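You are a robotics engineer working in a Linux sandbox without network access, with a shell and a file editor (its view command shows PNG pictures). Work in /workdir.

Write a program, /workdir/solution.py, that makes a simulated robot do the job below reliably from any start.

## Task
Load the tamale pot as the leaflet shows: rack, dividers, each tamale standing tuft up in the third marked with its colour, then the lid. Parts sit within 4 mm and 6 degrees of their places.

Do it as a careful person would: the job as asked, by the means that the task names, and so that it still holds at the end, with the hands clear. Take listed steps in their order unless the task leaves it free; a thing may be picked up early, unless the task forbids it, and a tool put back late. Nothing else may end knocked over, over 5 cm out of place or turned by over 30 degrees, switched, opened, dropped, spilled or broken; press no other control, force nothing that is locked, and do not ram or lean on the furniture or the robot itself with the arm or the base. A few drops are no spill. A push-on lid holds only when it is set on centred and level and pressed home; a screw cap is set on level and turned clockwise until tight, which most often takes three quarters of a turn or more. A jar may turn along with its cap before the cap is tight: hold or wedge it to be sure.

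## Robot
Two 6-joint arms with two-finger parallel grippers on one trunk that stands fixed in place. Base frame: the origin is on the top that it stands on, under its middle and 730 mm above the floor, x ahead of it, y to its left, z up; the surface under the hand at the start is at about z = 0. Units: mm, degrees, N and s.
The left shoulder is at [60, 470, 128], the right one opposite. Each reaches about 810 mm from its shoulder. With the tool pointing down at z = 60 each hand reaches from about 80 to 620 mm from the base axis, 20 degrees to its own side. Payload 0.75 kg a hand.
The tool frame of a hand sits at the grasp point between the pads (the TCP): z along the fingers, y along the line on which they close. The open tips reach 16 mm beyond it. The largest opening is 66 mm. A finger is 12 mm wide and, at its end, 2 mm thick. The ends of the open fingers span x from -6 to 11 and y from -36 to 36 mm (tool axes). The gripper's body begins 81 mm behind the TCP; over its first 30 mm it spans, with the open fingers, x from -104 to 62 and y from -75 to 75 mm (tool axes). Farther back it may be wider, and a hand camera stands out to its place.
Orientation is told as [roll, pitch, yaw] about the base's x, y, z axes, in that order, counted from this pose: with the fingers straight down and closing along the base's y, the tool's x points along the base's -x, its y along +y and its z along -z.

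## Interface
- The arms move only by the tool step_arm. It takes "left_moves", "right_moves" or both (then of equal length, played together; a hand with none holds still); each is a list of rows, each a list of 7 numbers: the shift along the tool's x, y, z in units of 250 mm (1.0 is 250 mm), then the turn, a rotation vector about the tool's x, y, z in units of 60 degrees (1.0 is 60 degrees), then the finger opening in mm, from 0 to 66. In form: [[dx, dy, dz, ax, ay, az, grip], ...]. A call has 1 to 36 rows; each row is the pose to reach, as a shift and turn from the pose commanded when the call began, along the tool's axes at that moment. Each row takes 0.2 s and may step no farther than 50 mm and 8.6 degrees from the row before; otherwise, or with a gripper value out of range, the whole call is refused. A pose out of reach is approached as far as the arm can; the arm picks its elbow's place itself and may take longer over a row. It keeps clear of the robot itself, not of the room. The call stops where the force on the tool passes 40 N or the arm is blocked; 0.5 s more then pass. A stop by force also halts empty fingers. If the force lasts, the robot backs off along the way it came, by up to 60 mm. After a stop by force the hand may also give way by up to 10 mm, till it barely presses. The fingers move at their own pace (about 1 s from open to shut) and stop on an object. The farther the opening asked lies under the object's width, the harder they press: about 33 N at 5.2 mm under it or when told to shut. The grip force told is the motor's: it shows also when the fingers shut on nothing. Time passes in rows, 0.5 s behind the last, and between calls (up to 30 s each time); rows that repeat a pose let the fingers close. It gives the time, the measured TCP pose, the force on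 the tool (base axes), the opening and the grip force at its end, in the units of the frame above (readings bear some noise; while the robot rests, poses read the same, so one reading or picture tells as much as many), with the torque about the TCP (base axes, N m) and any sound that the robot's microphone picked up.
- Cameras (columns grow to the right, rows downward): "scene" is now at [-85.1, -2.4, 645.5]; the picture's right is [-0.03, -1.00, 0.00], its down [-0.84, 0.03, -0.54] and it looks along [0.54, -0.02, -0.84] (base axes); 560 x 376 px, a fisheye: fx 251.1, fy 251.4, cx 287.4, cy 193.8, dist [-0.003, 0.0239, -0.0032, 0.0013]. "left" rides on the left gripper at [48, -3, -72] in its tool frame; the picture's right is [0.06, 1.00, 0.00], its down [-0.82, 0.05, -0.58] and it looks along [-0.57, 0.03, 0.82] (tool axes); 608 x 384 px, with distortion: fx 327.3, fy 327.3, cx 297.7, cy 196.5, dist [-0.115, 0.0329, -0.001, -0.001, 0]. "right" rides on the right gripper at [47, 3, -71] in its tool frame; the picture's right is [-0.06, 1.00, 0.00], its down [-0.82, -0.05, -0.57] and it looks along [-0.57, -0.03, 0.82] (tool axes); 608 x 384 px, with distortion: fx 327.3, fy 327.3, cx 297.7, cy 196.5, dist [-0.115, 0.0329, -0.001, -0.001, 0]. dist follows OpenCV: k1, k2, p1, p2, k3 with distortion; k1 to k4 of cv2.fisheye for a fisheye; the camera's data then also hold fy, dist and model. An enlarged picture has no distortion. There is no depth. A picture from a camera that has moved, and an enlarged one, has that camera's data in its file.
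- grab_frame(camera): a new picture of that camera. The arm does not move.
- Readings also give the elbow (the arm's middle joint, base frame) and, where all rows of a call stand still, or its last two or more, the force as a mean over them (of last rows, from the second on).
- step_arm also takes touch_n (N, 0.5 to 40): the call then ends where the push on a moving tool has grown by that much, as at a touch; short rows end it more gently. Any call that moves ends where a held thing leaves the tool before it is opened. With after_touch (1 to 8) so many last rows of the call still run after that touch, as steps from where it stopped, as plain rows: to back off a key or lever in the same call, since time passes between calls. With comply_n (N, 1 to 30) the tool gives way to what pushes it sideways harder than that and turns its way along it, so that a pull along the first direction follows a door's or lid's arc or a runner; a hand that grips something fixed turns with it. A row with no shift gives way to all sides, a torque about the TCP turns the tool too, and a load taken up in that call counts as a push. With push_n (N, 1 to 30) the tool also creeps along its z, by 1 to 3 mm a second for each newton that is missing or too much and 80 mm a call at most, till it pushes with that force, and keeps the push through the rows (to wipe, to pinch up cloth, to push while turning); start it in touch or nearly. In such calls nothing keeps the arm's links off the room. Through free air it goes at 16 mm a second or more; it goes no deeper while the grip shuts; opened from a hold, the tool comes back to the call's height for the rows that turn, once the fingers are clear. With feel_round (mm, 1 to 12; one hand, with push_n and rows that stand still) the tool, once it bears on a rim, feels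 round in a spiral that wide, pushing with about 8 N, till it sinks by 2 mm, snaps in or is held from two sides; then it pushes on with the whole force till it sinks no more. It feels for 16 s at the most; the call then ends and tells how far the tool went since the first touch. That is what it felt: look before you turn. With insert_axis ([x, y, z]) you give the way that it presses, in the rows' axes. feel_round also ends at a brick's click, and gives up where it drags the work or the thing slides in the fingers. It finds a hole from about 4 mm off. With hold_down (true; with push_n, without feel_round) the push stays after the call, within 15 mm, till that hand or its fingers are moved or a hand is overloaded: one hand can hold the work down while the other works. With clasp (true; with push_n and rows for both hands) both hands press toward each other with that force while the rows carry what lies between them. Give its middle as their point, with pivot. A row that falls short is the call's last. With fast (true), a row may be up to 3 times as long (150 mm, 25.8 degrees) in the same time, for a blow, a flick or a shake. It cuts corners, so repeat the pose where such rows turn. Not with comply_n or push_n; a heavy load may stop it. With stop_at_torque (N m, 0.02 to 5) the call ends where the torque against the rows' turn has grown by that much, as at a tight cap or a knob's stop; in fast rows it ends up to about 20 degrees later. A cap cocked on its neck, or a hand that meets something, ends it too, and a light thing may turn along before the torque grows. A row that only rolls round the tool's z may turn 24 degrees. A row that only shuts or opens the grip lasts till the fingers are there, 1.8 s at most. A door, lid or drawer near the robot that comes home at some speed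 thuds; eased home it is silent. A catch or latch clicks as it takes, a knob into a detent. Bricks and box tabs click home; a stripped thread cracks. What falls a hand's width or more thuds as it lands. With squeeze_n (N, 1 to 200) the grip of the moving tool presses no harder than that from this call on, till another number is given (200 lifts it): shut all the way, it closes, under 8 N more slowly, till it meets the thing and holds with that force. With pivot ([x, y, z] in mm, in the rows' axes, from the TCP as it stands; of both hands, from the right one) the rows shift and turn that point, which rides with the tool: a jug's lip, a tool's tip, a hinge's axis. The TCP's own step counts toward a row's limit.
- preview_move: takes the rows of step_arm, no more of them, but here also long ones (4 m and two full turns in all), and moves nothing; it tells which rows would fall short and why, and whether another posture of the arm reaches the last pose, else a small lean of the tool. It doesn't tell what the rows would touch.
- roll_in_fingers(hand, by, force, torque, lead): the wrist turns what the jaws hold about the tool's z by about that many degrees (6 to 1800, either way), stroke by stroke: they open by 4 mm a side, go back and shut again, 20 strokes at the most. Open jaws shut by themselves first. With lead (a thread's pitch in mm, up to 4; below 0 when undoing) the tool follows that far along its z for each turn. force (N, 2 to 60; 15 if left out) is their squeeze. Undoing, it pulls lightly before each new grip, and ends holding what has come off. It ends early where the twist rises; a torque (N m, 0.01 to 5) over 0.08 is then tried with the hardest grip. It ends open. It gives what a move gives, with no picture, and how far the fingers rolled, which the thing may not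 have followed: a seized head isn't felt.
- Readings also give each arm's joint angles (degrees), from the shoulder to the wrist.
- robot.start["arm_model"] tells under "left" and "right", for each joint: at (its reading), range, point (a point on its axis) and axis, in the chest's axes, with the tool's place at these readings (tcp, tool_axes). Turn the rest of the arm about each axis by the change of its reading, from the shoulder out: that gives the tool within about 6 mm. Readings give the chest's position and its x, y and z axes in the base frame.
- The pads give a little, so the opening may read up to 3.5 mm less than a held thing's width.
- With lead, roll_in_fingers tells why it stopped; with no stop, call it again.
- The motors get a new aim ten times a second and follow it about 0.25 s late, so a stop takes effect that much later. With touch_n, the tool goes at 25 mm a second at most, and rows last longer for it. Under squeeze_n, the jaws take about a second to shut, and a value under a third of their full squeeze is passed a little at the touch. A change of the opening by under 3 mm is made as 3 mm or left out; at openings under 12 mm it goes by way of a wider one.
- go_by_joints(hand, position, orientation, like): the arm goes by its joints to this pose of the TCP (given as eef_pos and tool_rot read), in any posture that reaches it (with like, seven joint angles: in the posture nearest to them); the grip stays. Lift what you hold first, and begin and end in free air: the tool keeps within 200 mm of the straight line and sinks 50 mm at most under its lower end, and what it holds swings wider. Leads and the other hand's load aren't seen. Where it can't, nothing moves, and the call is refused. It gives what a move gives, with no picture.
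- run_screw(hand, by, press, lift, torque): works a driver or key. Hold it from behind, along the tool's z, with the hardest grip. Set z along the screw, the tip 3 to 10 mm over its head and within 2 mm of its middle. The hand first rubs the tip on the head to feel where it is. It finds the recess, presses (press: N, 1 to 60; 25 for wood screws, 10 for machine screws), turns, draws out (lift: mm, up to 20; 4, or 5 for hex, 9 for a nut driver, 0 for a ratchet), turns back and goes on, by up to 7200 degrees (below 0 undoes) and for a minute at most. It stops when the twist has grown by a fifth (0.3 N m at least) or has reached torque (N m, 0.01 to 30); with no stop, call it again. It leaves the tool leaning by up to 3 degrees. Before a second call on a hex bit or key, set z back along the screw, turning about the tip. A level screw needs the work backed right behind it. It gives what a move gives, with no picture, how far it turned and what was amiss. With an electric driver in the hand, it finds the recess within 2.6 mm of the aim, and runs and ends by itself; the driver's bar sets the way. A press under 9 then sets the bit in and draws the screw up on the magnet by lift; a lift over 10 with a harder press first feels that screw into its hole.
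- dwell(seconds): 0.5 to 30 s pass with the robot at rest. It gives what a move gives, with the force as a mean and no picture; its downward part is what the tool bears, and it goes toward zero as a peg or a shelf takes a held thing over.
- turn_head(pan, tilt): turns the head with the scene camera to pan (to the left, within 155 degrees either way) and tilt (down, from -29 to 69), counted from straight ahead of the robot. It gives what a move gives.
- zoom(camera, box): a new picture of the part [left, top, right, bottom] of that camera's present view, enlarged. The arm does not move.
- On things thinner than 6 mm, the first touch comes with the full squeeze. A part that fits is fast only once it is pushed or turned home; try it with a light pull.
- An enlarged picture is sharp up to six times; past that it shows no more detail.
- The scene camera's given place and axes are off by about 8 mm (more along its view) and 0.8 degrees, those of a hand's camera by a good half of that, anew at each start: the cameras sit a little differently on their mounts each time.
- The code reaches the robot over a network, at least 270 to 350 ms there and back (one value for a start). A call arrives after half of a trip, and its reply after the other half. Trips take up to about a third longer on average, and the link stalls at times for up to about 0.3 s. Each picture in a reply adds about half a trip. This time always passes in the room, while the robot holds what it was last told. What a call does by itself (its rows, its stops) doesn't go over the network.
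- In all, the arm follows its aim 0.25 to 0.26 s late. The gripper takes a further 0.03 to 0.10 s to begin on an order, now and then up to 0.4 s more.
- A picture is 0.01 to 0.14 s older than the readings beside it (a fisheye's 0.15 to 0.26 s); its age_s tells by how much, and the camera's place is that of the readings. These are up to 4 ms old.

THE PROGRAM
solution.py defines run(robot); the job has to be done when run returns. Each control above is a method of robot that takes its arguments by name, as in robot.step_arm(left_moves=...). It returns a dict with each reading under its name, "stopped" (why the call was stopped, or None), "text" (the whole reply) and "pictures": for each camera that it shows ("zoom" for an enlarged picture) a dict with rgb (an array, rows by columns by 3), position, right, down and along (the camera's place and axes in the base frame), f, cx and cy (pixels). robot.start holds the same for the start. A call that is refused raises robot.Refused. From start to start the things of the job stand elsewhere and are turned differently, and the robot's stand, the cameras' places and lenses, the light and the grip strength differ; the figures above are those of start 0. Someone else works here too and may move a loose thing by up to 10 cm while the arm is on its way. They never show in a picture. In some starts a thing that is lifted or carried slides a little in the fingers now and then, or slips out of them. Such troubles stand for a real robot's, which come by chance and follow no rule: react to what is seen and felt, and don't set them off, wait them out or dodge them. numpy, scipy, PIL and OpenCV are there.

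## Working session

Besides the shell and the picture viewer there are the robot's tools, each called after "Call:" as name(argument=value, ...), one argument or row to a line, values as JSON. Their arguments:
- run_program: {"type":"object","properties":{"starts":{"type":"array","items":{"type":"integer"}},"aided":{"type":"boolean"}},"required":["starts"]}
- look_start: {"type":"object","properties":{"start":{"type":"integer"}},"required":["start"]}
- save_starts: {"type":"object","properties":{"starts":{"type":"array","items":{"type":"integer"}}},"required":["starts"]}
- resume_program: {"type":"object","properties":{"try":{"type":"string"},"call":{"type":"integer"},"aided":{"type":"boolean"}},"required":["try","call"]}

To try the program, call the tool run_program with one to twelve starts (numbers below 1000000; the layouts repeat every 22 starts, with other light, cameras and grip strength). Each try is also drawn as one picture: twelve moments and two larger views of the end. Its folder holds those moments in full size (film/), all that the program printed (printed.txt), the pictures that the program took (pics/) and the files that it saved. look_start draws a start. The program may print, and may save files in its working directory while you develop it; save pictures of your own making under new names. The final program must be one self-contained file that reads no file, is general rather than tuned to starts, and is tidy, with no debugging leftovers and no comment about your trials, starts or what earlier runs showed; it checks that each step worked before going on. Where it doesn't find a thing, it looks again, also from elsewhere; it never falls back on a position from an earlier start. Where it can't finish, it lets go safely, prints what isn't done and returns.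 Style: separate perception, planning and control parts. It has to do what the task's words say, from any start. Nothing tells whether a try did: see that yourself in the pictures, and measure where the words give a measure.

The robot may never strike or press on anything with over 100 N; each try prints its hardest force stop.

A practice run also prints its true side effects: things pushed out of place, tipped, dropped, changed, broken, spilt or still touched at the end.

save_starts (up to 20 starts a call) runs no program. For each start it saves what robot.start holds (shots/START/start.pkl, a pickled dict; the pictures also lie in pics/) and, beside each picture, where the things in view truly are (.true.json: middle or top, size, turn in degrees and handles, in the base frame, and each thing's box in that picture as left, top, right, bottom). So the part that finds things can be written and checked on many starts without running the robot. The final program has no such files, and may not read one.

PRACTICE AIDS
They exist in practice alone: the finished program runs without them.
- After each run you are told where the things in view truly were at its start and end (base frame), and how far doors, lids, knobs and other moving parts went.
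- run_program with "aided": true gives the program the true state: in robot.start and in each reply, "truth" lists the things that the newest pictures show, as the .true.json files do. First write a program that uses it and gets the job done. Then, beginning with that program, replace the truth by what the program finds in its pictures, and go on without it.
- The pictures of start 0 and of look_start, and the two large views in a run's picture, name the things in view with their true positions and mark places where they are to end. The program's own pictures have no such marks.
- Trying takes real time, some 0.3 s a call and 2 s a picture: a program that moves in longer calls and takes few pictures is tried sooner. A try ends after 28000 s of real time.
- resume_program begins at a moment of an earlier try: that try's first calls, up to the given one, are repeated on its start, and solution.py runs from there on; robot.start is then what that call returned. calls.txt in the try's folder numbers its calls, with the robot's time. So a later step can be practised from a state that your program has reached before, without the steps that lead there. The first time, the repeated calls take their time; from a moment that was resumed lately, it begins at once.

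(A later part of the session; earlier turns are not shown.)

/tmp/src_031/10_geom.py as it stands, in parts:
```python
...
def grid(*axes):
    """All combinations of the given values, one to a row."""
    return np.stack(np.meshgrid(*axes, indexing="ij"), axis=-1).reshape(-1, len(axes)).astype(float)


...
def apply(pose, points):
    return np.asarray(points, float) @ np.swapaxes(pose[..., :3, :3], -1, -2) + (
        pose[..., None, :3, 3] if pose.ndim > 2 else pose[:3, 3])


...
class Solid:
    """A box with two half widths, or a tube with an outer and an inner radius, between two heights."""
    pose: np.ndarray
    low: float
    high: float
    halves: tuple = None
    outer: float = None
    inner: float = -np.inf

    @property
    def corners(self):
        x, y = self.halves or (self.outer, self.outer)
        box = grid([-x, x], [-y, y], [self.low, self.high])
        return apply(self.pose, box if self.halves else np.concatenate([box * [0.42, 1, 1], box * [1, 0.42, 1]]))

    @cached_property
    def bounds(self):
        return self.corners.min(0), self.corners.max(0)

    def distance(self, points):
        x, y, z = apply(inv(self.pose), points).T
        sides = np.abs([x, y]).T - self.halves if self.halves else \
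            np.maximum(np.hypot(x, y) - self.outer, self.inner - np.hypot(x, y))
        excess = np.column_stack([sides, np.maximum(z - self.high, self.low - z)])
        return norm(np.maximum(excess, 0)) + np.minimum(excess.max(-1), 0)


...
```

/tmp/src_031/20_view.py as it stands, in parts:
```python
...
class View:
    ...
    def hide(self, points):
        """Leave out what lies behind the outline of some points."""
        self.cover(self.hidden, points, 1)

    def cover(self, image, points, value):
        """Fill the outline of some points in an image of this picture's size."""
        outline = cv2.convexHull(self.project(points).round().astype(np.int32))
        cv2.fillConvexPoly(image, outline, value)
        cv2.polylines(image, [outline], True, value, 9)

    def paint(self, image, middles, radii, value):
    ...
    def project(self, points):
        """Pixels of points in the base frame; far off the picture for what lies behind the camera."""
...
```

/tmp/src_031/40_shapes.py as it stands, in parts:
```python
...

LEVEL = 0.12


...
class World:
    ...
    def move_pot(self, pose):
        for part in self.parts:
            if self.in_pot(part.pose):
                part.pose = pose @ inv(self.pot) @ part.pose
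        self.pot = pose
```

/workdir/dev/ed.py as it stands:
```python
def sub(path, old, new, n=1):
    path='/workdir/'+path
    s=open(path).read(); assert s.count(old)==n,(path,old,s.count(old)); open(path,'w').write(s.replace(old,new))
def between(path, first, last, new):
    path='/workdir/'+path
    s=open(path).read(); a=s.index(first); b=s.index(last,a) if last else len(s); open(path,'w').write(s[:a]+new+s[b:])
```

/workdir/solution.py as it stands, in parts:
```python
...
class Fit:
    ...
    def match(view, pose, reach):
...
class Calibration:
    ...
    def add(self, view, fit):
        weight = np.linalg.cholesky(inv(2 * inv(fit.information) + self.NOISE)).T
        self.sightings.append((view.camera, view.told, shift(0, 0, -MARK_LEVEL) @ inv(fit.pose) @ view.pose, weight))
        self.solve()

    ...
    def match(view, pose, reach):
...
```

```bash
cd /workdir; cat src/90_job.py; cat dev/harness.py; cat dev/drop.py; cat dev/wip/fallen.py; ls dev dev/wip
```

```text
# ======================================================================================
# The job: moving the parts
# ======================================================================================

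# The stops on a part's way down into its seat: how far it is drawn in from the wall, and its height.
DESCENTS = {"rack": ((0, 125), (0, 107), (0, 93), (0, 76)), "divider": ((3, 124), (3, 104), (0, 90), (0, 74)),
            "tamale": ((0, 122), (0, 66), (0, 14)), "lid": ((0, 14),)}
TRIES = np.array([0, 0, 0, 1.5, -1.5, 3, -3])    # how far aside a divider is aimed at each try to find its slots
PRESS = 2.0    # how far below its resting place a part is aimed
# The ways in which a part may have slid or swung between the fingers, in the tool frame.
SWINGS = shift(0, 0, PINCH) @ turn("y", [-12, 12, -24, 24]) @ shift(0, 0, -PINCH)
SLIDES = np.concatenate([shift(grid([0, -9, 9], [0], [0, 9, 18])), SWINGS, shift(0, 0, 9) @ SWINGS])


class Handler:
    """Carries out transfers."""

    def __init__(self, rig, scout):
        self.rig, self.scout, self.world, self.eyes = rig, scout, rig.world, rig.eyes
        self.plan = self.seen_grasp = self.seen_share = None

    def transfer(self, plan):
        """Move a part. If that fails by anything but a slip, another grasp is preferred next time."""
        self.plan = plan
        try:
            self.move(self.rig.arms[plan.hand], plan)
        except Trouble as trouble:
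            self.world.losses.insert(0, place_of(self.rig.arms[plan.hand].pose) * [1, 1, 0] + 30 * UP)
            if not isinstance(trouble, Slip):
                self.world.failed.append(plan.source @ plan.grasp)
            raise

    def move(self, arm, plan):
        self.rig.park(but=arm)
        arm.opening = plan.opening
        self.rig.travel(arm, backed(plan.source @ plan.grasp, STAND_OFF))
        self.scout.track_pot()
        self.take(arm, plan)
        if plan.shape is BY_THE_TUFT:
            self.pull(arm, plan)
        else:
            arm.straight(raised(arm.pose, float(hover_height(self.world, plan.source))), SLOW)
            if plan.seat:
                self.put_in(arm, plan)
            else:
                self.set_down(arm, plan.target)
        self.release(arm)
        self.check(arm, plan)

    def take(self, arm, plan):
        """Close in on the part under the eye of the hand's camera, and grip it."""
        part, world, start = plan.part, self.world, arm.pose
        spread = IN_SEAT[part.kind] if world.in_pot(part.pose) else AT_REST["lying" if part.lies else part.kind]
        try:
            for distance in (0.4 * STAND_OFF, 0):
                guesses = [plan.source, *shift(polar(9.0, np.arange(0, 360, 90))) @ plan.source]
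                seen = fit_part([self.eyes.from_hand(arm)], part, guesses, spread, 6, world.solids(part))
                if seen is None:
                    raise Trouble(f"the {part.name} is not where it was")
                plan.source = seen
                arm.straight(backed(seen @ plan.grasp, distance), SLOW)
            arm.settle(plan.source @ plan.grasp, 1.8)
            arm.grip(0, squeeze_n=plan.shape.squeeze)
            if arm.is_empty or not -7 < arm.width - plan.shape.width < 5:
                raise Trouble(f"the fingers did not get hold of the {part.name}")
        except Trouble:
            arm.grip(plan.opening)
            arm.straight(start, SLOW)
            raise
        world.loose.remove(part)
        part.trail += (plan.source,)
        arm.part, arm.grasp = part, inv(plan.source) @ arm.pose

    def pull(self, arm, plan):
        tool = shift(place_of(plan.target @ plan.grasp - arm.pose) * [1, 1, 0]) @ arm.pose
        for goal in (raised(arm.pose, 6), raised(tool, 6), tool):
            arm.straight(goal, SLOW, free=False)

    def check_hold(self, arm):
        if arm.is_empty or arm.width < self.plan.shape.width - 8:
            raise Slip(f"the {arm.part.name} has slipped")

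    def measure_load(self, arm):
        """Measure how the part sits in the fingers, and note how the hand's camera alone sees it."""
        self.check_hold(arm)
        part, solids = arm.part, self.world.solids()
        views, held = [self.eyes.from_hand(arm)], arm.held_pose
        if self.world.in_pot(held):
            views.append(self.eyes.without(arm, self.eyes.zoom(apply(held, 20 * UP), 270)))
        if part.kind == "divider":
            guesses = [held, *(pose for view in views[1:] for pose in find_held_divider(view, held))]
        else:
            guesses = arm.pose @ SLIDES @ inv(arm.grasp)
        for count in range(len(views), 0, -1):
            seen = fit_part(views[:count], part, guesses, IN_HAND[part.kind], 7, solids)
            if seen is not None:
                arm.grasp = inv(seen) @ arm.pose
                fit = fitter(part)(views[:1], seen, IN_HAND[part.kind], 7)
                self.seen_grasp, self.seen_share = inv(fit.pose) @ arm.pose, fit.share
                return
        raise Trouble(f"the {part.name} does not sit in the fingers as it should")

    def has_slid(self, arm):
        """Whether the hand's camera sees the part elsewhere in the fingers than when it was measured."""
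        self.check_hold(arm)
        part, view, before = arm.part, self.eyes.from_hand(arm), arm.pose @ inv(self.seen_grasp)
        view.screens = self.world.solids()
        fit, middle = fitter(part)([view], before, IN_HAND[part.kind], 7), apply(before, part.middle)
        across = np.cross(apply(fit.pose, part.middle) - middle, view.towards(middle))
        return norm(across) > 3.5 or fit.share < 0.45 * self.seen_share and part.kind != "divider"

    def target(self, plan):
        """Where the part is to go, with the pot as it stands now."""
        if not plan.seat:
            return plan.target
        place = self.world.pot @ plan.seat.pose
        return min(place @ plan.shape.alike, key=lambda pose: norm(pose[:3, 0] - plan.target[:3, 0]))

    def put_in(self, arm, plan):
        """Bring the part over its seat, measure it there and lower it; where it catches, begin anew."""
        world, part = self.world, plan.part
        hover = float(hover_height(world, plan.target)) + 5
        plan.seat.visits += 1
        for aside in TRIES * (part.kind == "divider"):
            above = raised(self.target(plan), hover)
            self.rig.travel(arm, self.showing(arm, above) @ arm.grasp)
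            self.measure_load(arm)
            if norm(to_step(inv(plan.grasp) @ arm.grasp) * [0.4, 0.4, 0.4, 1, 1, 1]) > 9:
                target = retarget(world, arm.chain, plan, arm.grasp)
                if target is None:
                    self.regrasp(arm, plan)
                else:
                    plan.target, plan.grasp = target, arm.grasp
                continue
            if part.kind == "divider":
                self.rig.travel(arm, above @ arm.grasp)
            if self.lower(arm, self.target(plan) @ shift(0, aside, 0), DESCENTS[part.kind]):
                return
            arm.straight(raised(arm.pose, place_of(above - arm.held_pose)[2]), SLOW, free=False)
            self.scout.track_pot()
        raise Trouble(f"the {part.name} does not go into its place")

    def regrasp(self, arm, plan):
        """Stand a divider on its foot, let it settle between loosened fingers, and take the planned hold anew."""
        rest = regrasp_spot(self.world, arm.chain, plan, arm.grasp) if plan.part.kind == "divider" else None
        if rest is None:
            raise Trouble(f"the {plan.part.name} has slid too far in the fingers")
        self.set_down(arm, rest)
        arm.grip(arm.width + SNUG)
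        arm.straight(rest @ plan.grasp, SLOW, free=False)
        arm.grip(0)
        self.check_hold(arm)
        arm.grasp = inv(rest) @ arm.pose
        arm.straight(raised(arm.pose, float(hover_height(self.world, rest))), SLOW)

    def showing(self, arm, pose):
        """A pose near the given one in which the scene camera sees a divider's face."""
        if arm.part.kind != "divider" or abs(pose[0, 1]) > 0.5:
            return pose
        middle = shift(place_of(self.world.pot))
        return min(middle @ turn("z", [-60, 60]) @ inv(middle) @ pose,
                   key=lambda turned: np.abs(arm.chain.joints(turned @ arm.grasp)[3:]).sum())

    def lower(self, arm, target, stops):
        """Lower the part stop by stop. Gives whether it came down without catching or sliding."""
        inwards = unit(place_of(self.world.pot - target) * [1, 1, 0])
        for inset, height in (*stops, (0, -PRESS)):
            goal = shift(inset * inwards + height * UP) @ target
            arm.straight(goal @ arm.grasp, SLOW, free=height > 0)
            lag = place_of(arm.held_pose)[2] - max(place_of(goal)[2], place_of(target)[2])
            if lag > 8 or lag > 4.5 and arm.force[2] > 7:
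                return False
            if height > 0:
                arm.settle(goal, 1.5)
                if place_of(arm.held_pose - goal)[2] > 4 or self.has_slid(arm):
                    return False
        return True

    def release(self, arm):
        """Open the fingers just enough, and back away along them."""
        part = arm.part
        arm.grip(arm.width + SNUG)
        part.pose, arm.part, arm.grasp = arm.held_pose, None, np.eye(4)
        self.world.loose.append(part)
        arm.straight(backed(arm.pose, 0.4 * STAND_OFF), SLOW, free=False)
        arm.opening = max(arm.opening, self.plan.opening)
        arm.straight(backed(arm.pose, 0.6 * STAND_OFF), FAST)

    def check(self, arm, plan):
        """See that the part has stayed where it was put."""
        world, part, place = self.world, plan.part, self.target(plan)
        spread = IN_SEAT[part.kind] if plan.seat else AT_REST["lying" if part.lies else part.kind]
        guess = place if plan.shape is not BY_THE_TUFT else part.pose
        seen = fit_part([self.eyes.from_hand(arm)], part, [guess], spread, 6, world.solids(part))
        if seen is None:
            raise Trouble(f"the {part.name} is not seen where it was put")
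        part.pose = seen
        if plan.seat:
            distance, angle = off_seat(part, place)
            if distance > 7 or angle > 7:
                raise Trouble(f"the {part.name} does not sit right")
            world.loose.remove(part)
            part.pose, plan.seat.part = blend(place, seen, [0.5])[0], part

    def set_down(self, arm, pose):
        """Bring the part over a place of rest and lower it until it bears."""
        self.rig.travel(arm, raised(pose, float(hover_height(self.world, pose))) @ arm.grasp)
        if self.plan.shape is not BY_THE_BODY:
            with contextlib.suppress(Trouble):
                self.measure_load(arm)
        for height in (22, 14, 7, 2, -PRESS):
            if arm.is_empty:
                raise Slip(f"the {arm.part.name} has slipped")
            arm.straight(raised(pose, height) @ arm.grasp, SLOW, free=False)
            if place_of(arm.held_pose - pose)[2] > height + 5:
                break

    def let_go(self):
        """Empty the hand: what it still holds goes back to where it came from."""
        arm = self.plan and self.rig.arms[self.plan.hand]
        if not arm or not arm.part:
            return
        arm.rest()
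        if not arm.is_empty and self.plan.shape is not BY_THE_TUFT:
            self.set_down(arm, self.plan.source)
        if arm.is_empty:
            arm.part, arm.grasp = None, np.eye(4)
            arm.straight(raised(arm.pose, 40), SLOW)
        else:
            self.release(arm)


class Job:
    """Takes the leaflet's steps in their order, and looks anew after each setback."""

    MOST_SETBACKS, MOST_IDLE_ROUNDS, MOST_TRANSFERS = 20, 3, 60

    def __init__(self, robot):
        self.rig = Rig(robot)
        self.world, self.scout = self.rig.world, Scout(self.rig)
        self.handler = Handler(self.rig, self.scout)
        self.transfers = self.idle_rounds = 0

    def begin(self):
        self.rig.park()
        self.scout.locate_pot()
        self.scout.survey(self.scout.calibrate())

    def resume(self):
        self.handler.let_go()
        self.scout.inspect()
        self.scout.survey()

    def load(self):
        """Fill the open seats. The contents are inspected before the lid goes on, and the lid after."""
        world = self.world
        while world.open_seats and self.transfers < self.MOST_TRANSFERS:
            plan = next_transfer(world, self.rig.chains)
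            if plan is None:
                self.idle_rounds += 1
                raise Trouble(f"no {world.open_seats[0].name} is within reach")
            self.transfers, self.idle_rounds = self.transfers + 1, 0
            self.handler.transfer(plan)
            if plan.seat and all(seat.kind == "lid" for seat in world.open_seats):
                self.scout.inspect()

    def run(self):
        for _ in range(self.MOST_SETBACKS):
            try:
                (self.resume if self.world.parts else self.begin)()
                self.load()
                break
            except Trouble as trouble:
                print("Setback:", trouble)
            if self.idle_rounds == self.MOST_IDLE_ROUNDS:
                break
        for step in (self.handler.let_go, self.rig.park):
            with contextlib.suppress(Trouble):
                step()
        left = [seat.name for seat in self.world.seats if not seat.part] if self.world.seats else ["everything"]
        print("Not done, not in place: " + ", ".join(left) if left else "Done: the pot is loaded and the lid is on.")


def run(robot):
    Job(robot).run()


# ---- development harness (not part of the final program) ----
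import pickle, time, traceback, os, sys, builtins
LOG = dict(views=[], fits=[], moves=[], worlds=[])
np.set_printoptions(suppress=True, linewidth=220, precision=1)
_out = None; RIGS = []
def dbg(*a):
    print(*a, file=_out, flush=True)
class Spy:
    def __init__(self, robot):
        self._r = robot; self.start = robot.start; self.Refused = robot.Refused; self.truth = []; self.n = 0; self.clock = 0; self.last = robot.start
    def __getattr__(self, name):
        f = getattr(self._r, name)
        def call(**kw):
            self.n += 1
            try: r = f(**kw)
            except self.Refused as e:
                dbg('   [call %d %s refused: %s]' % (self.n, name, str(e)[:200])); raise
            if 'clock' in r: self.clock = r['clock']; self.last = r
            if r.get('pictures'):
                self.truth = r.get('truth') or []
                for k, p in r['pictures'].items():
                    q = dict(p); ok, q['rgb'] = cv2.imencode('.jpg', p['rgb'][..., ::-1], [cv2.IMWRITE_JPEG_QUALITY, 95, cv2.IMWRITE_JPEG_SAMPLING_FACTOR, cv2.IMWRITE_JPEG_SAMPLING_FACTOR_444])
                    LOG['views'].append(dict(n=self.n, camera=kw.get('camera'), kind=k, pic=q, truth=r.get('truth'), width={h: self.last[h + '_grip_width'] for h in ('left', 'right')}))
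            if r.get('stopped'): dbg('   [call %d stopped: %s]' % (self.n, r['stopped']))
            for line in r['text'].split('\n'):
                if any(w in line for w in ('sound', 'heard', 'microphone', 'short')): dbg('   [call %d: %s]' % (self.n, line[:200]))
            return r
        return call
POT_TRUE = upright([332, -2, 9], 0)
MID = dict(rack=54, divider=49, tamale=50, lid=21.5)
def vs_truth(rig, spy, part, pose):
    Q = POT_TRUE @ inv(rig.calibration.pot) @ pose; c = apply(Q, [0, 0, MID[part.kind]])
    T = [t for t in spy.truth if t['name'].endswith(part.kind) and (part.colour or '') in t['name']]
    if not T: return 'at %s no truth' % c
    t = min(T, key=lambda t: norm(c - t['centre']))
    yaw = '' if part.kind in ('tamale', 'lid') else ' dyaw %.1f' % wrap(yaw_of(Q) - t['yaw'] - (90 if part.kind == 'rack' else 0), 120 if part.kind == 'rack' else 180)
    return 'true %s err %s tilt %.1f/%s%s' % (np.array(t['centre']), c - t['centre'], tilt_of(Q), t['tilt'], yaw)
def wrap_method(cls, name, after=None, before=None):
    f = getattr(cls, name)
    def g(self, *a, **k):
        if before: before(self, *a, **k)
        r = f(self, *a, **k)
        if after: after(self, r, *a, **k)
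        return r
    setattr(cls, name, g)
def plain(x):
    if isinstance(x, (list, tuple)): return type(x)(plain(y) for y in x)
    if isinstance(x, dict): return {k: plain(v) for k, v in x.items()}
    if isinstance(x, Seat): return dict(kind=x.kind, colour=x.colour, pose=x.pose, part=plain(x.part), visits=x.visits)
    if hasattr(x, '__dict__'): return dict(_cls=type(x).__name__, **{k: plain(v) for k, v in x.__dict__.items()})
    return x
_run = run
def run(robot):
    global _out, fit_part, fit_pose, fit_pot
    _out = open('debug.txt', 'w'); spy = Spy(robot); LOG['start'] = {k: v for k, v in robot.start.items() if k != 'pictures'}
    J = RIGS; LAST = []
    def at(): return '#%d %.0fs' % (spy.n, spy.clock)
    wrap_method(Rig, '__init__', lambda self, r, *a: J.append(self))
    def placed(self, view, *a):
        if not hasattr(view, 'index'): view.index = len(LOG['views']) - 1
        LOG['views'][view.index]['pose'] = view.pose
    wrap_method(Eyes, 'placed', placed)
    def hand(self, view, arm, *a): LOG['views'][view.index]['hidden'] = cv2.imencode('.png', view.hidden)[1]; LOG['views'][view.index]['tool'] = arm.pose
    wrap_method(Eyes, 'without', hand)
    old, old_pose, old_pot = fit_part, fit_pose, fit_pot
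    def fit_pose(*a):
        LAST.append(old_pose(*a)); return LAST[-1]
    def fit_pot(views, guess, *a):
        f = old_pot(views, guess, *a)
        if sys._getframe(1).f_code.co_name != 'sight_pot': dbg(at(), '  pot v%d %d %.2f' % (views[0].index, f.support, f.share), to_step(inv(J[0].calibration.pot) @ f.pose)[[0, 1, 5]])
        return f
    def fit_part(views, part, guesses, spread, rough, screens):
        LAST.clear(); used = []
        def gs():
            for g in guesses: used.append(g); yield g
        pose = old(views, part, gs(), spread, rough, screens); m = shift(0, 0, MID[part.kind])
        if not used: dbg(at(), '  no guesses for', part.name); return pose
        guess = used[0]
        f = next((f for f in LAST if f.pose is pose), None) or max(LAST, key=lambda f: f.support * f.share)
        caller = sys._getframe(1).f_code.co_name
        if caller == 'measure_load': caller += str(len(views))
        LOG['fits'].append(dict(n=spy.n, views=[v.index for v in views], kind=part.kind, colour=part.colour, guess=guess, spread=spread, rough=rough, pose=f.pose, ok=pose is not None, share=f.share, support=f.support,
                                pot=J[0].calibration.pot, caller=caller, screens=[(s.pose.astype(np.float32), s.low, s.high, s.halves, s.outer, s.inner) for s in screens]))
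        dbg(at(), '  fit%d' % (len(LOG['fits']) - 1), caller, part.name, '%s%d %.2f x%d' % ('' if pose is not None else 'NONE ', f.support, f.share, len(used)), 'd', to_step(inv(guess @ m) @ f.pose @ m), vs_truth(J[0], spy, part, f.pose))
        return pose
    def surveyed(self, r, *a, **k):
        LOG['cal'] = plain(self.calibration); LOG['worlds'].append((spy.n, plain(self.world))); F = POT_TRUE @ inv(self.calibration.pot)
        dbg(at(), 'SURVEY', '; '.join('%s %s%s' % (p.name, np.round(apply(F @ p.pose, p.middle)).astype(int), ' lies' if tilt_of(p.pose) > 20 else '') for p in self.world.loose), 'MISSING', {s.name for s in self.world.seats if self.world.missing(s.name)} or '-')
    wrap_method(Scout, 'survey', surveyed)
    wrap_method(Scout, 'inspect', lambda self, r: dbg(at(), 'INSPECTED', ''.join('x' if s.part else '.' for s in self.world.seats), [p.name for p in self.world.loose if self.world.in_pot(p.pose)]))
    wrap_method(Handler, 'transfer', None, lambda self, plan: dbg(at(), 'TAKE', plan.part.name, plan.hand, 'PULL' if plan.shape is BY_THE_TUFT else '', 'cost %.1f lean %.0f' % (plan.cost, 180 - tilt_of(plan.grasp)), np.round(place_of(plan.source)), '->', np.round(place_of(plan.target))))
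    wrap_method(Handler, 'has_slid', lambda self, r, arm: dbg(at(), '  slid?', r, 'v%d %d %.2f' % (len(LOG['views']) - 1, LAST[-1].support, LAST[-1].share), vs_truth(J[0], spy, arm.part, arm.held_pose)))
    wrap_method(Handler, 'lower', lambda self, r, *a: r or dbg(at(), 'RETRY'))
    wrap_method(Arm, 'grip', lambda self, r, *a, **k: dbg(at(), '  grip', '%.0f' % a[0], k, 'width', self.width, 'force', spy.last[self.name + '_grasp_force']))
    wrap_method(Arm, 'straight', lambda self, r, goal, *a, **k: dbg(at(), '    straight z %.0f' % goal[2, 3], 'miss', place_of(self.pose - goal), to_step(self.pose @ inv(goal))[3:], 'w', self.width, 'F', self.force))
    wrap_method(Arm, 'follow', lambda self, r, path, speed, free=True: LOG['moves'].append(dict(n=spy.n, hand=self.name, path=(path - self.chain.offsets)[[0, max(len(path) - 2, 0), -1]], aim=self.read_chain.joints(self.aim), read=self.read, bias=self.bias.copy(), free=free, load=self.part and self.part.kind, force=self.force)))
    wrap_method(Rig, 'travel', lambda self, r, arm, goal, *a, **k: dbg(at(), '    travel', arm.name, np.round(place_of(goal)), 'miss', place_of(arm.pose - goal), 'w', arm.width))
    real = builtins.print
    def echo(*a, **k):
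        if 'file' not in k: real(at(), '!!', *a, file=_out, flush=True)
        real(*a, **k)
    globals()['print'] = echo
    try:
        (work if 'work' in globals() else _run)(spy)
    except Exception:
        dbg(traceback.format_exc()); real(traceback.format_exc()[-600:])
    finally:
        dbg(at(), 'end')
        with open('log.pkl', 'wb') as f: pickle.dump(LOG, f)

# ---- forced drop of a divider (development only) ----
STOP_AFTER_DROP = True
def work(spy):
    seed = int(abs(spy.start['right_eef_pos'][0]) * 10 + abs(spy.start['left_eef_pos'][0]) * 1000) 
    rng = np.random.default_rng(seed); which = int(rng.choice([0, 1, 2, 2])); row = int(rng.choice([2, 3, 4, 4, 5]))
    job = Job(spy); state = dict(done=False, armed=False)
    old_put, old_send = Handler.put_in, Arm.send
    def put_in(self, arm, plan):
        state['armed'] = plan.part.kind == 'divider' and not state['done'] and sum(s.kind == 'divider' and bool(s.part) for s in self.world.seats) == which
        return old_put(self, arm, plan)
    def send(arm, aims, **options):
        if state['armed'] and len(aims) >= row + 1:
            state['armed'], state['done'] = False, True; dbg('DROP', which, 'row', row, 'of', len(aims))
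            rows = [[*s, 0 if i < row - 1 else 14] for i, s in enumerate((to_step(inv(arm.aim) @ aims[:row + 2]) / np.repeat([250, 60], 3)).tolist())]
            arm.note(spy.step_arm(**{arm.name + '_moves': rows})); arm.lose_aim()
            part, arm.part = arm.part, None
            arm.grip(0); arm.part = part
            raise Slip('forced slip')
        return old_send(arm, aims, **options)
    Handler.put_in, Arm.send = put_in, send
    if STOP_AFTER_DROP:
        job.begin()
        try: job.load()
        except Trouble as t: dbg('trouble', t)
        job.handler.let_go(); job.rig.park()
        LOG['drop_views'] = []; point = job.world.losses[0]; LOG['loss'] = point
        job.world.loose = [p for p in job.world.loose]
        for v in [job.rig.eyes.zoom(point, 380)]: LOG['drop_views'].append(v.index)
        arm = job.rig.arms['right']
        for swing, spin in ((-10, 0), (15, 50), (-25, -50)):
            v = job.rig.look(arm, point, abs(bearing(point - arm.chain.shoulder)) + swing, 25, spin, 260)
            if v: LOG['drop_views'].append(v.index)
        job.rig.park()
        for m in TILES[[4, 5, 8, 9]]: LOG['drop_views'].append(job.rig.eyes.zoom(m, 380).index)
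        LOG['worlds'].append((spy.n, plain(job.world)))
        T = {tuple(t['centre']): t for i in LOG['drop_views'] for t in LOG['views'][i]['truth'] if t['name'] == 'divider'}
        for t in T.values(): dbg('TRUTH', t)
        return
    old_next = globals()['next_transfer']
    class Enough(BaseException): pass
    def nt(world, chains):
        if all(s.part for s in world.seats[:4]): raise Enough()
        return old_next(world, chains)
    globals()['next_transfer'] = nt
    try: job.run()
    except Enough: print('DIVIDERS IN'); job.rig.park()
def find_fallen_divider(views, near, others):
    """Search round a place for the pose in which a divider covers the most grey and the least of other colours.

    What lies in line with the `others`, which are solids, counts neither way. Gives a score and a rough pose.
    """
    layers = [np.float32(2 * greyness(view) - 1) * (view.hidden == 0) for view in views]
    for (view, layer), solid in itertools.product(zip(views, layers), others):
        view.cover(layer, solid.corners, 0)
    face, steps = grid(np.linspace(-35, 35, 6), [0], np.linspace(-42, 42, 7)), np.arange(-120, 121, 15)
    slants = turn("z", np.arange(0, 360, 30))[:, None] @ turn("x", [40, 75])
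    poses = shift(near * [1, 1, 0] + grid(steps, steps, [20, 45]))[:, None] @ slants.reshape(-1, 4, 4)
    jitters = np.random.default_rng(0).normal(size=(6, 40, 6)) * np.geomspace(12, 1.5, 6)[:, None, None]
    for jitter in jitters:
        poses = poses.reshape(-1, 4, 4)
        scores = sum(evidence(view, layer, poses, face) * np.abs((view.towards(place_of(poses)) * poses[:, :3, 1]).sum(-1))
                     for view, layer in zip(views, layers))
        best = poses[np.argsort(-scores)[:150]]
        poses = best[:, None] @ from_step(jitter * (np.arange(len(jitter)) > 0)[:, None])
    return scores.max(), best[0] @ shift(0, 0, -DIVIDER_HEIGHT / 2)


dev:
base.py
build.sh
cals.pkl
core.py
ctx.sh
drop.py
dv.py
e1.py
e10.py
e2.py
e3.py
e4.py
e5.py
e6.py
e7.py
e8.py
e9.py
ed.py
fd.py
harness.py
judge.py
l2.py
lg.py
mkcal.py
mont.py
none.py
p1.py
p2.py
prelid.py
restore.py
sf.py
slide.py
st.py
t1.py
t10.py
t11.py
t12.py
t13.py
t14.py
t15.py
t16.py
t17.py
t18.py
t19.py
t2.py
t20.py
t21.py
t22.py
t23.py
t24.py
t25.py
t26.py
t27.py
t28.py
t29.py
t3.py
t30.py
t31.py
t32.py
t33.py
t34.py
t35.py
t36.py
t37.py
t38.py
t39.py
t4.py
t40.py
t41.py
t42.py
t43.py
t44.py
t45.py
t46.py
t47.py
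t48.py
t49.py
t5.py
t50.py
t51.py
t6.py
t60.py
t61.py
t62.py
t7.py
t8.py
t9.py
wip

dev/wip:
fallen.py
```

```bash
cd /workdir; cat dev/ed.py; python3 - <<'E'
import sys; sys.path.insert(0,'dev')
from ed import sub
sub('20_view.py','''        self.cover(self.hidden, points, 1)

    def cover(self, image, points, value):
        """Fill the outline of some points in an image of this picture's size."""
        outline = cv2.convexHull(self.project(points).round().astype(np.int32))
        cv2.fillConvexPoly(image, outline, value)
        cv2.polylines(image, [outline], True, value, 9)
''','''        outline = cv2.convexHull(self.project(points).round().astype(np.int32))
        cv2.fillConvexPoly(self.hidden, outline, 1)
        cv2.polylines(self.hidden, [outline], True, 1, 9)
''') if False else None
E
python3 -m pyflakes --version; python3 -m pycodestyle --version; diff <(sed -n '/^class Solid/,/^def clearance/p' /tmp/solution_026.py) <(sed -n '/^class Solid/,/^def clearance/p' src/10_geom.py)
```

```text
def sub(path, old, new, n=1):
    path='/workdir/'+path
    s=open(path).read(); assert s.count(old)==n,(path,old,s.count(old)); open(path,'w').write(s.replace(old,new))
def between(path, first, last, new):
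    path='/workdir/'+path
    s=open(path).read(); a=s.index(first); b=s.index(last,a) if last else len(s); open(path,'w').write(s[:a]+new+s[b:])
9a10,15
>     @property
>     def corners(self):
>         x, y = self.halves or (self.outer, self.outer)
>         box = grid([-x, x], [-y, y], [self.low, self.high])
>         return apply(self.pose, box if self.halves else np.concatenate([box * [0.42, 1, 1], box * [1, 0.42, 1]]))
> 
12,14c18
<         x, y = self.halves or (self.outer, self.outer)
<         corners = apply(self.pose, grid([-x, x], [-y, y], [self.low, self.high]))
<         return corners.min(0), corners.max(0)
---
>         return self.corners.min(0), self.corners.max(0)
python3.13: No module named pyflakes
python3.13: No module named pycodestyle
```

```bash
cd /workdir; python3 - <<'E'
import sys; sys.path.insert(0,'dev')
from ed import sub, between
sub('src/20_view.py','''        self.cover(self.hidden, points, 1)

    def cover(self, image, points, value):
        """Fill the outline of some points in an image of this picture's size."""
        outline = cv2.convexHull(self.project(points).round().astype(np.int32))
        cv2.fillConvexPoly(image, outline, value)
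        cv2.polylines(image, [outline], True, value, 9)
''','''        outline = cv2.convexHull(self.project(points).round().astype(np.int32))
        cv2.fillConvexPoly(self.hidden, outline, 1)
        cv2.polylines(self.hidden, [outline], True, 1, 9)
''')
between('src/10_geom.py','    @property\n    def corners(self):','    def distance(self, points):','''    @cached_property
    def bounds(self):
        x, y = self.halves or (self.outer, self.outer)
        corners = apply(self.pose, grid([-x, x], [-y, y], [self.low, self.high]))
        return corners.min(0), corners.max(0)

''')
sub('src/40_shapes.py','LEVEL = 0.12\n','LEVEL = 0.12    # the slope of a line that still counts as level\n')
sub('src/40_shapes.py','        self.pot = pose\n','        self.pot = pose\n\n\n')
s=open('src/90_job.py').read().rstrip('\n')+'\n'; open('src/90_job.py','w').write(s)
E
dev/build.sh; awk 'length>120' solution.py | wc -l
cat > dev/unused.py <<'E'
import ast,re,collections
src=open('/workdir/solution.py').read(); t=ast.parse(src)
defs=set()
for n in ast.walk(t):
    if isinstance(n,(ast.FunctionDef,ast.ClassDef)): defs.add(n.name)
    if isinstance(n,ast.Name) and isinstance(n.ctx,ast.Store): defs.add(n.id)
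    if isinstance(n,ast.Attribute) and isinstance(n.ctx,ast.Store): defs.add(n.attr)
    if isinstance(n,ast.alias): defs.add(n.asname or n.name)
loads=collections.Counter()
for n in ast.walk(t):
    if isinstance(n,ast.Name) and isinstance(n.ctx,ast.Load): loads[n.id]+=1
    if isinstance(n,ast.Attribute) and isinstance(n.ctx,ast.Load): loads[n.attr]+=1
print('unused:',sorted(d for d in defs if not loads[d]))
for f in ast.walk(t):
    if isinstance(f,ast.FunctionDef):
        names={n.id for n in ast.walk(f) if isinstance(n,ast.Name) and isinstance(n.ctx,ast.Load)}
        st={n.id for n in ast.walk(f) if isinstance(n,ast.Name) and isinstance(n.ctx,ast.Store)}|{a.arg for a in f.args.args}
        u=st-names-{'self','_'}
        if u: print(f.name,u)
L=src.split('\n')
for i,l in enumerate(L):
    if l.rstrip()!=l: print('trailing',i+1)
    if re.match(r'(def|class|@|# ===)',l) and i>2 and not re.match(r'(@|#)',L[i-1]) and (L[i-1] or L[i-2] or not L[i-3]): print('blank',i+1,l[:40])
print(len(L))
E
python3 dev/unused.py
```

```text
0
unused: ['_', '__init__']
blank 507 def dye_signal(view, colour):
blank 622 def find_board(view, pot):
blank 966 def balls(middles, radius):
2221
```

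```bash
cd /workdir; grep -n -A5 '^# Perception\|^# Planning\|^# Control\|^# The job\|^# Geometry' solution.py | grep -v '===' | head -80
```

```text
52:# Geometry
54-
55-inv = np.linalg.inv
56-FINGERS_DOWN = np.diag([-1.0, 1.0, -1.0])
57-UP = np.array([0.0, 0.0, 1.0])
--
251:# Perception: pictures, and fitting a model to them
253-
254-# Ranges of hue and of saturation, each as: begins, is full from, is full to, ends.
255-DYES = {"pink": ((-40, -30, -4, 3), (0.3, 0.45, 0.85, 1.1)),
256-        "red": ((-4, 2, 14, 20), (0.5, 0.68, 1.0, 1.1)),
--
504:# Perception: the pot, and the calibration of cameras and arms on it
506-
507-def dye_signal(view, colour):
508-    """An image that falls off at the edges of a mark or a band."""
509-    weights = {"pink": (0.5, -1.0, 0.5), "red": (0.7, -1.2, 0.3), "green": (-0.9, 1.0, -0.1)}[colour]
--
619:# Perception: the board and the tamales
621-
622-def find_board(view, pot):
623-    """The pose of the board's top, with x along its short side, from the edges of the wood under the pot."""
624-    wood, half = smooth(view.tinted(*WOOD), 0.8), np.array(BOARD_SIZE) / 2
--
793:# Perception: the rack, the dividers and the lid
795-
796-HOLES = np.concatenate([polar(radius, third + 60 + HOLE_SPAN / count * (np.arange(count) - (count - 1) / 2), HOLE_LEVEL)
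797-                        for third in THIRDS for radius, count in HOLE_RINGS])
798-
--
963:# Planning: the shapes of the station, the parts and the arms
965-
966-def balls(middles, radius):
967-    return np.column_stack([middles, np.broadcast_to(radius, len(middles))])
968-
--
1196:# Planning: grasps and ways
1198-
1199-STAND_OFF = 70.0     # from this far back along the fingers the hand comes in, and there it goes back to
1200-WIDE, NARROW, SNUG = 24.0, 14.0, 9.0    # how much wider than a part the fingers open, by the room there is
1201-EASY, FAIR = 6.5, 10.0    # a transfer that costs less ends the search for one of its kind, or of any kind
--
1527:# Control
1529-
1530-FAST, SLOW = 220.0, 70.0    # mm a second
1531-
1532-
--
1749:# The job: finding out how things stand
1751-
1752-# Looks from a hand: heading, lean and spin of the tool, and the camera's distance.
1753-MARK_LOOKS = ((60, 15, 0, 230), (60, 12, 65, 190), (60, 12, -65, 190), (85, 35, -20, 240), (35, 35, 20, 240),
1754-              (60, 25, 0, 150), (60, 28, 100, 230), (60, 28, -100, 230))
--
1937:# The job: moving the parts
1939-
1940-# The stops on a part's way down into its seat: how far it is drawn in from the wall, and its height.
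1941-DESCENTS = {"rack": ((0, 125), (0, 107), (0, 93), (0, 76)), "divider": ((3, 124), (3, 104), (0, 90), (0, 74)),
1942-            "tamale": ((0, 122), (0, 66), (0, 14)), "lid": ((0, 14),)}
```

```bash
cd /workdir; cp solution.py /tmp/solution_033.py; cp -r src /tmp/src_033; grep -c -i 'truth\|pickle\|open(' solution.py
```

```text
0
```

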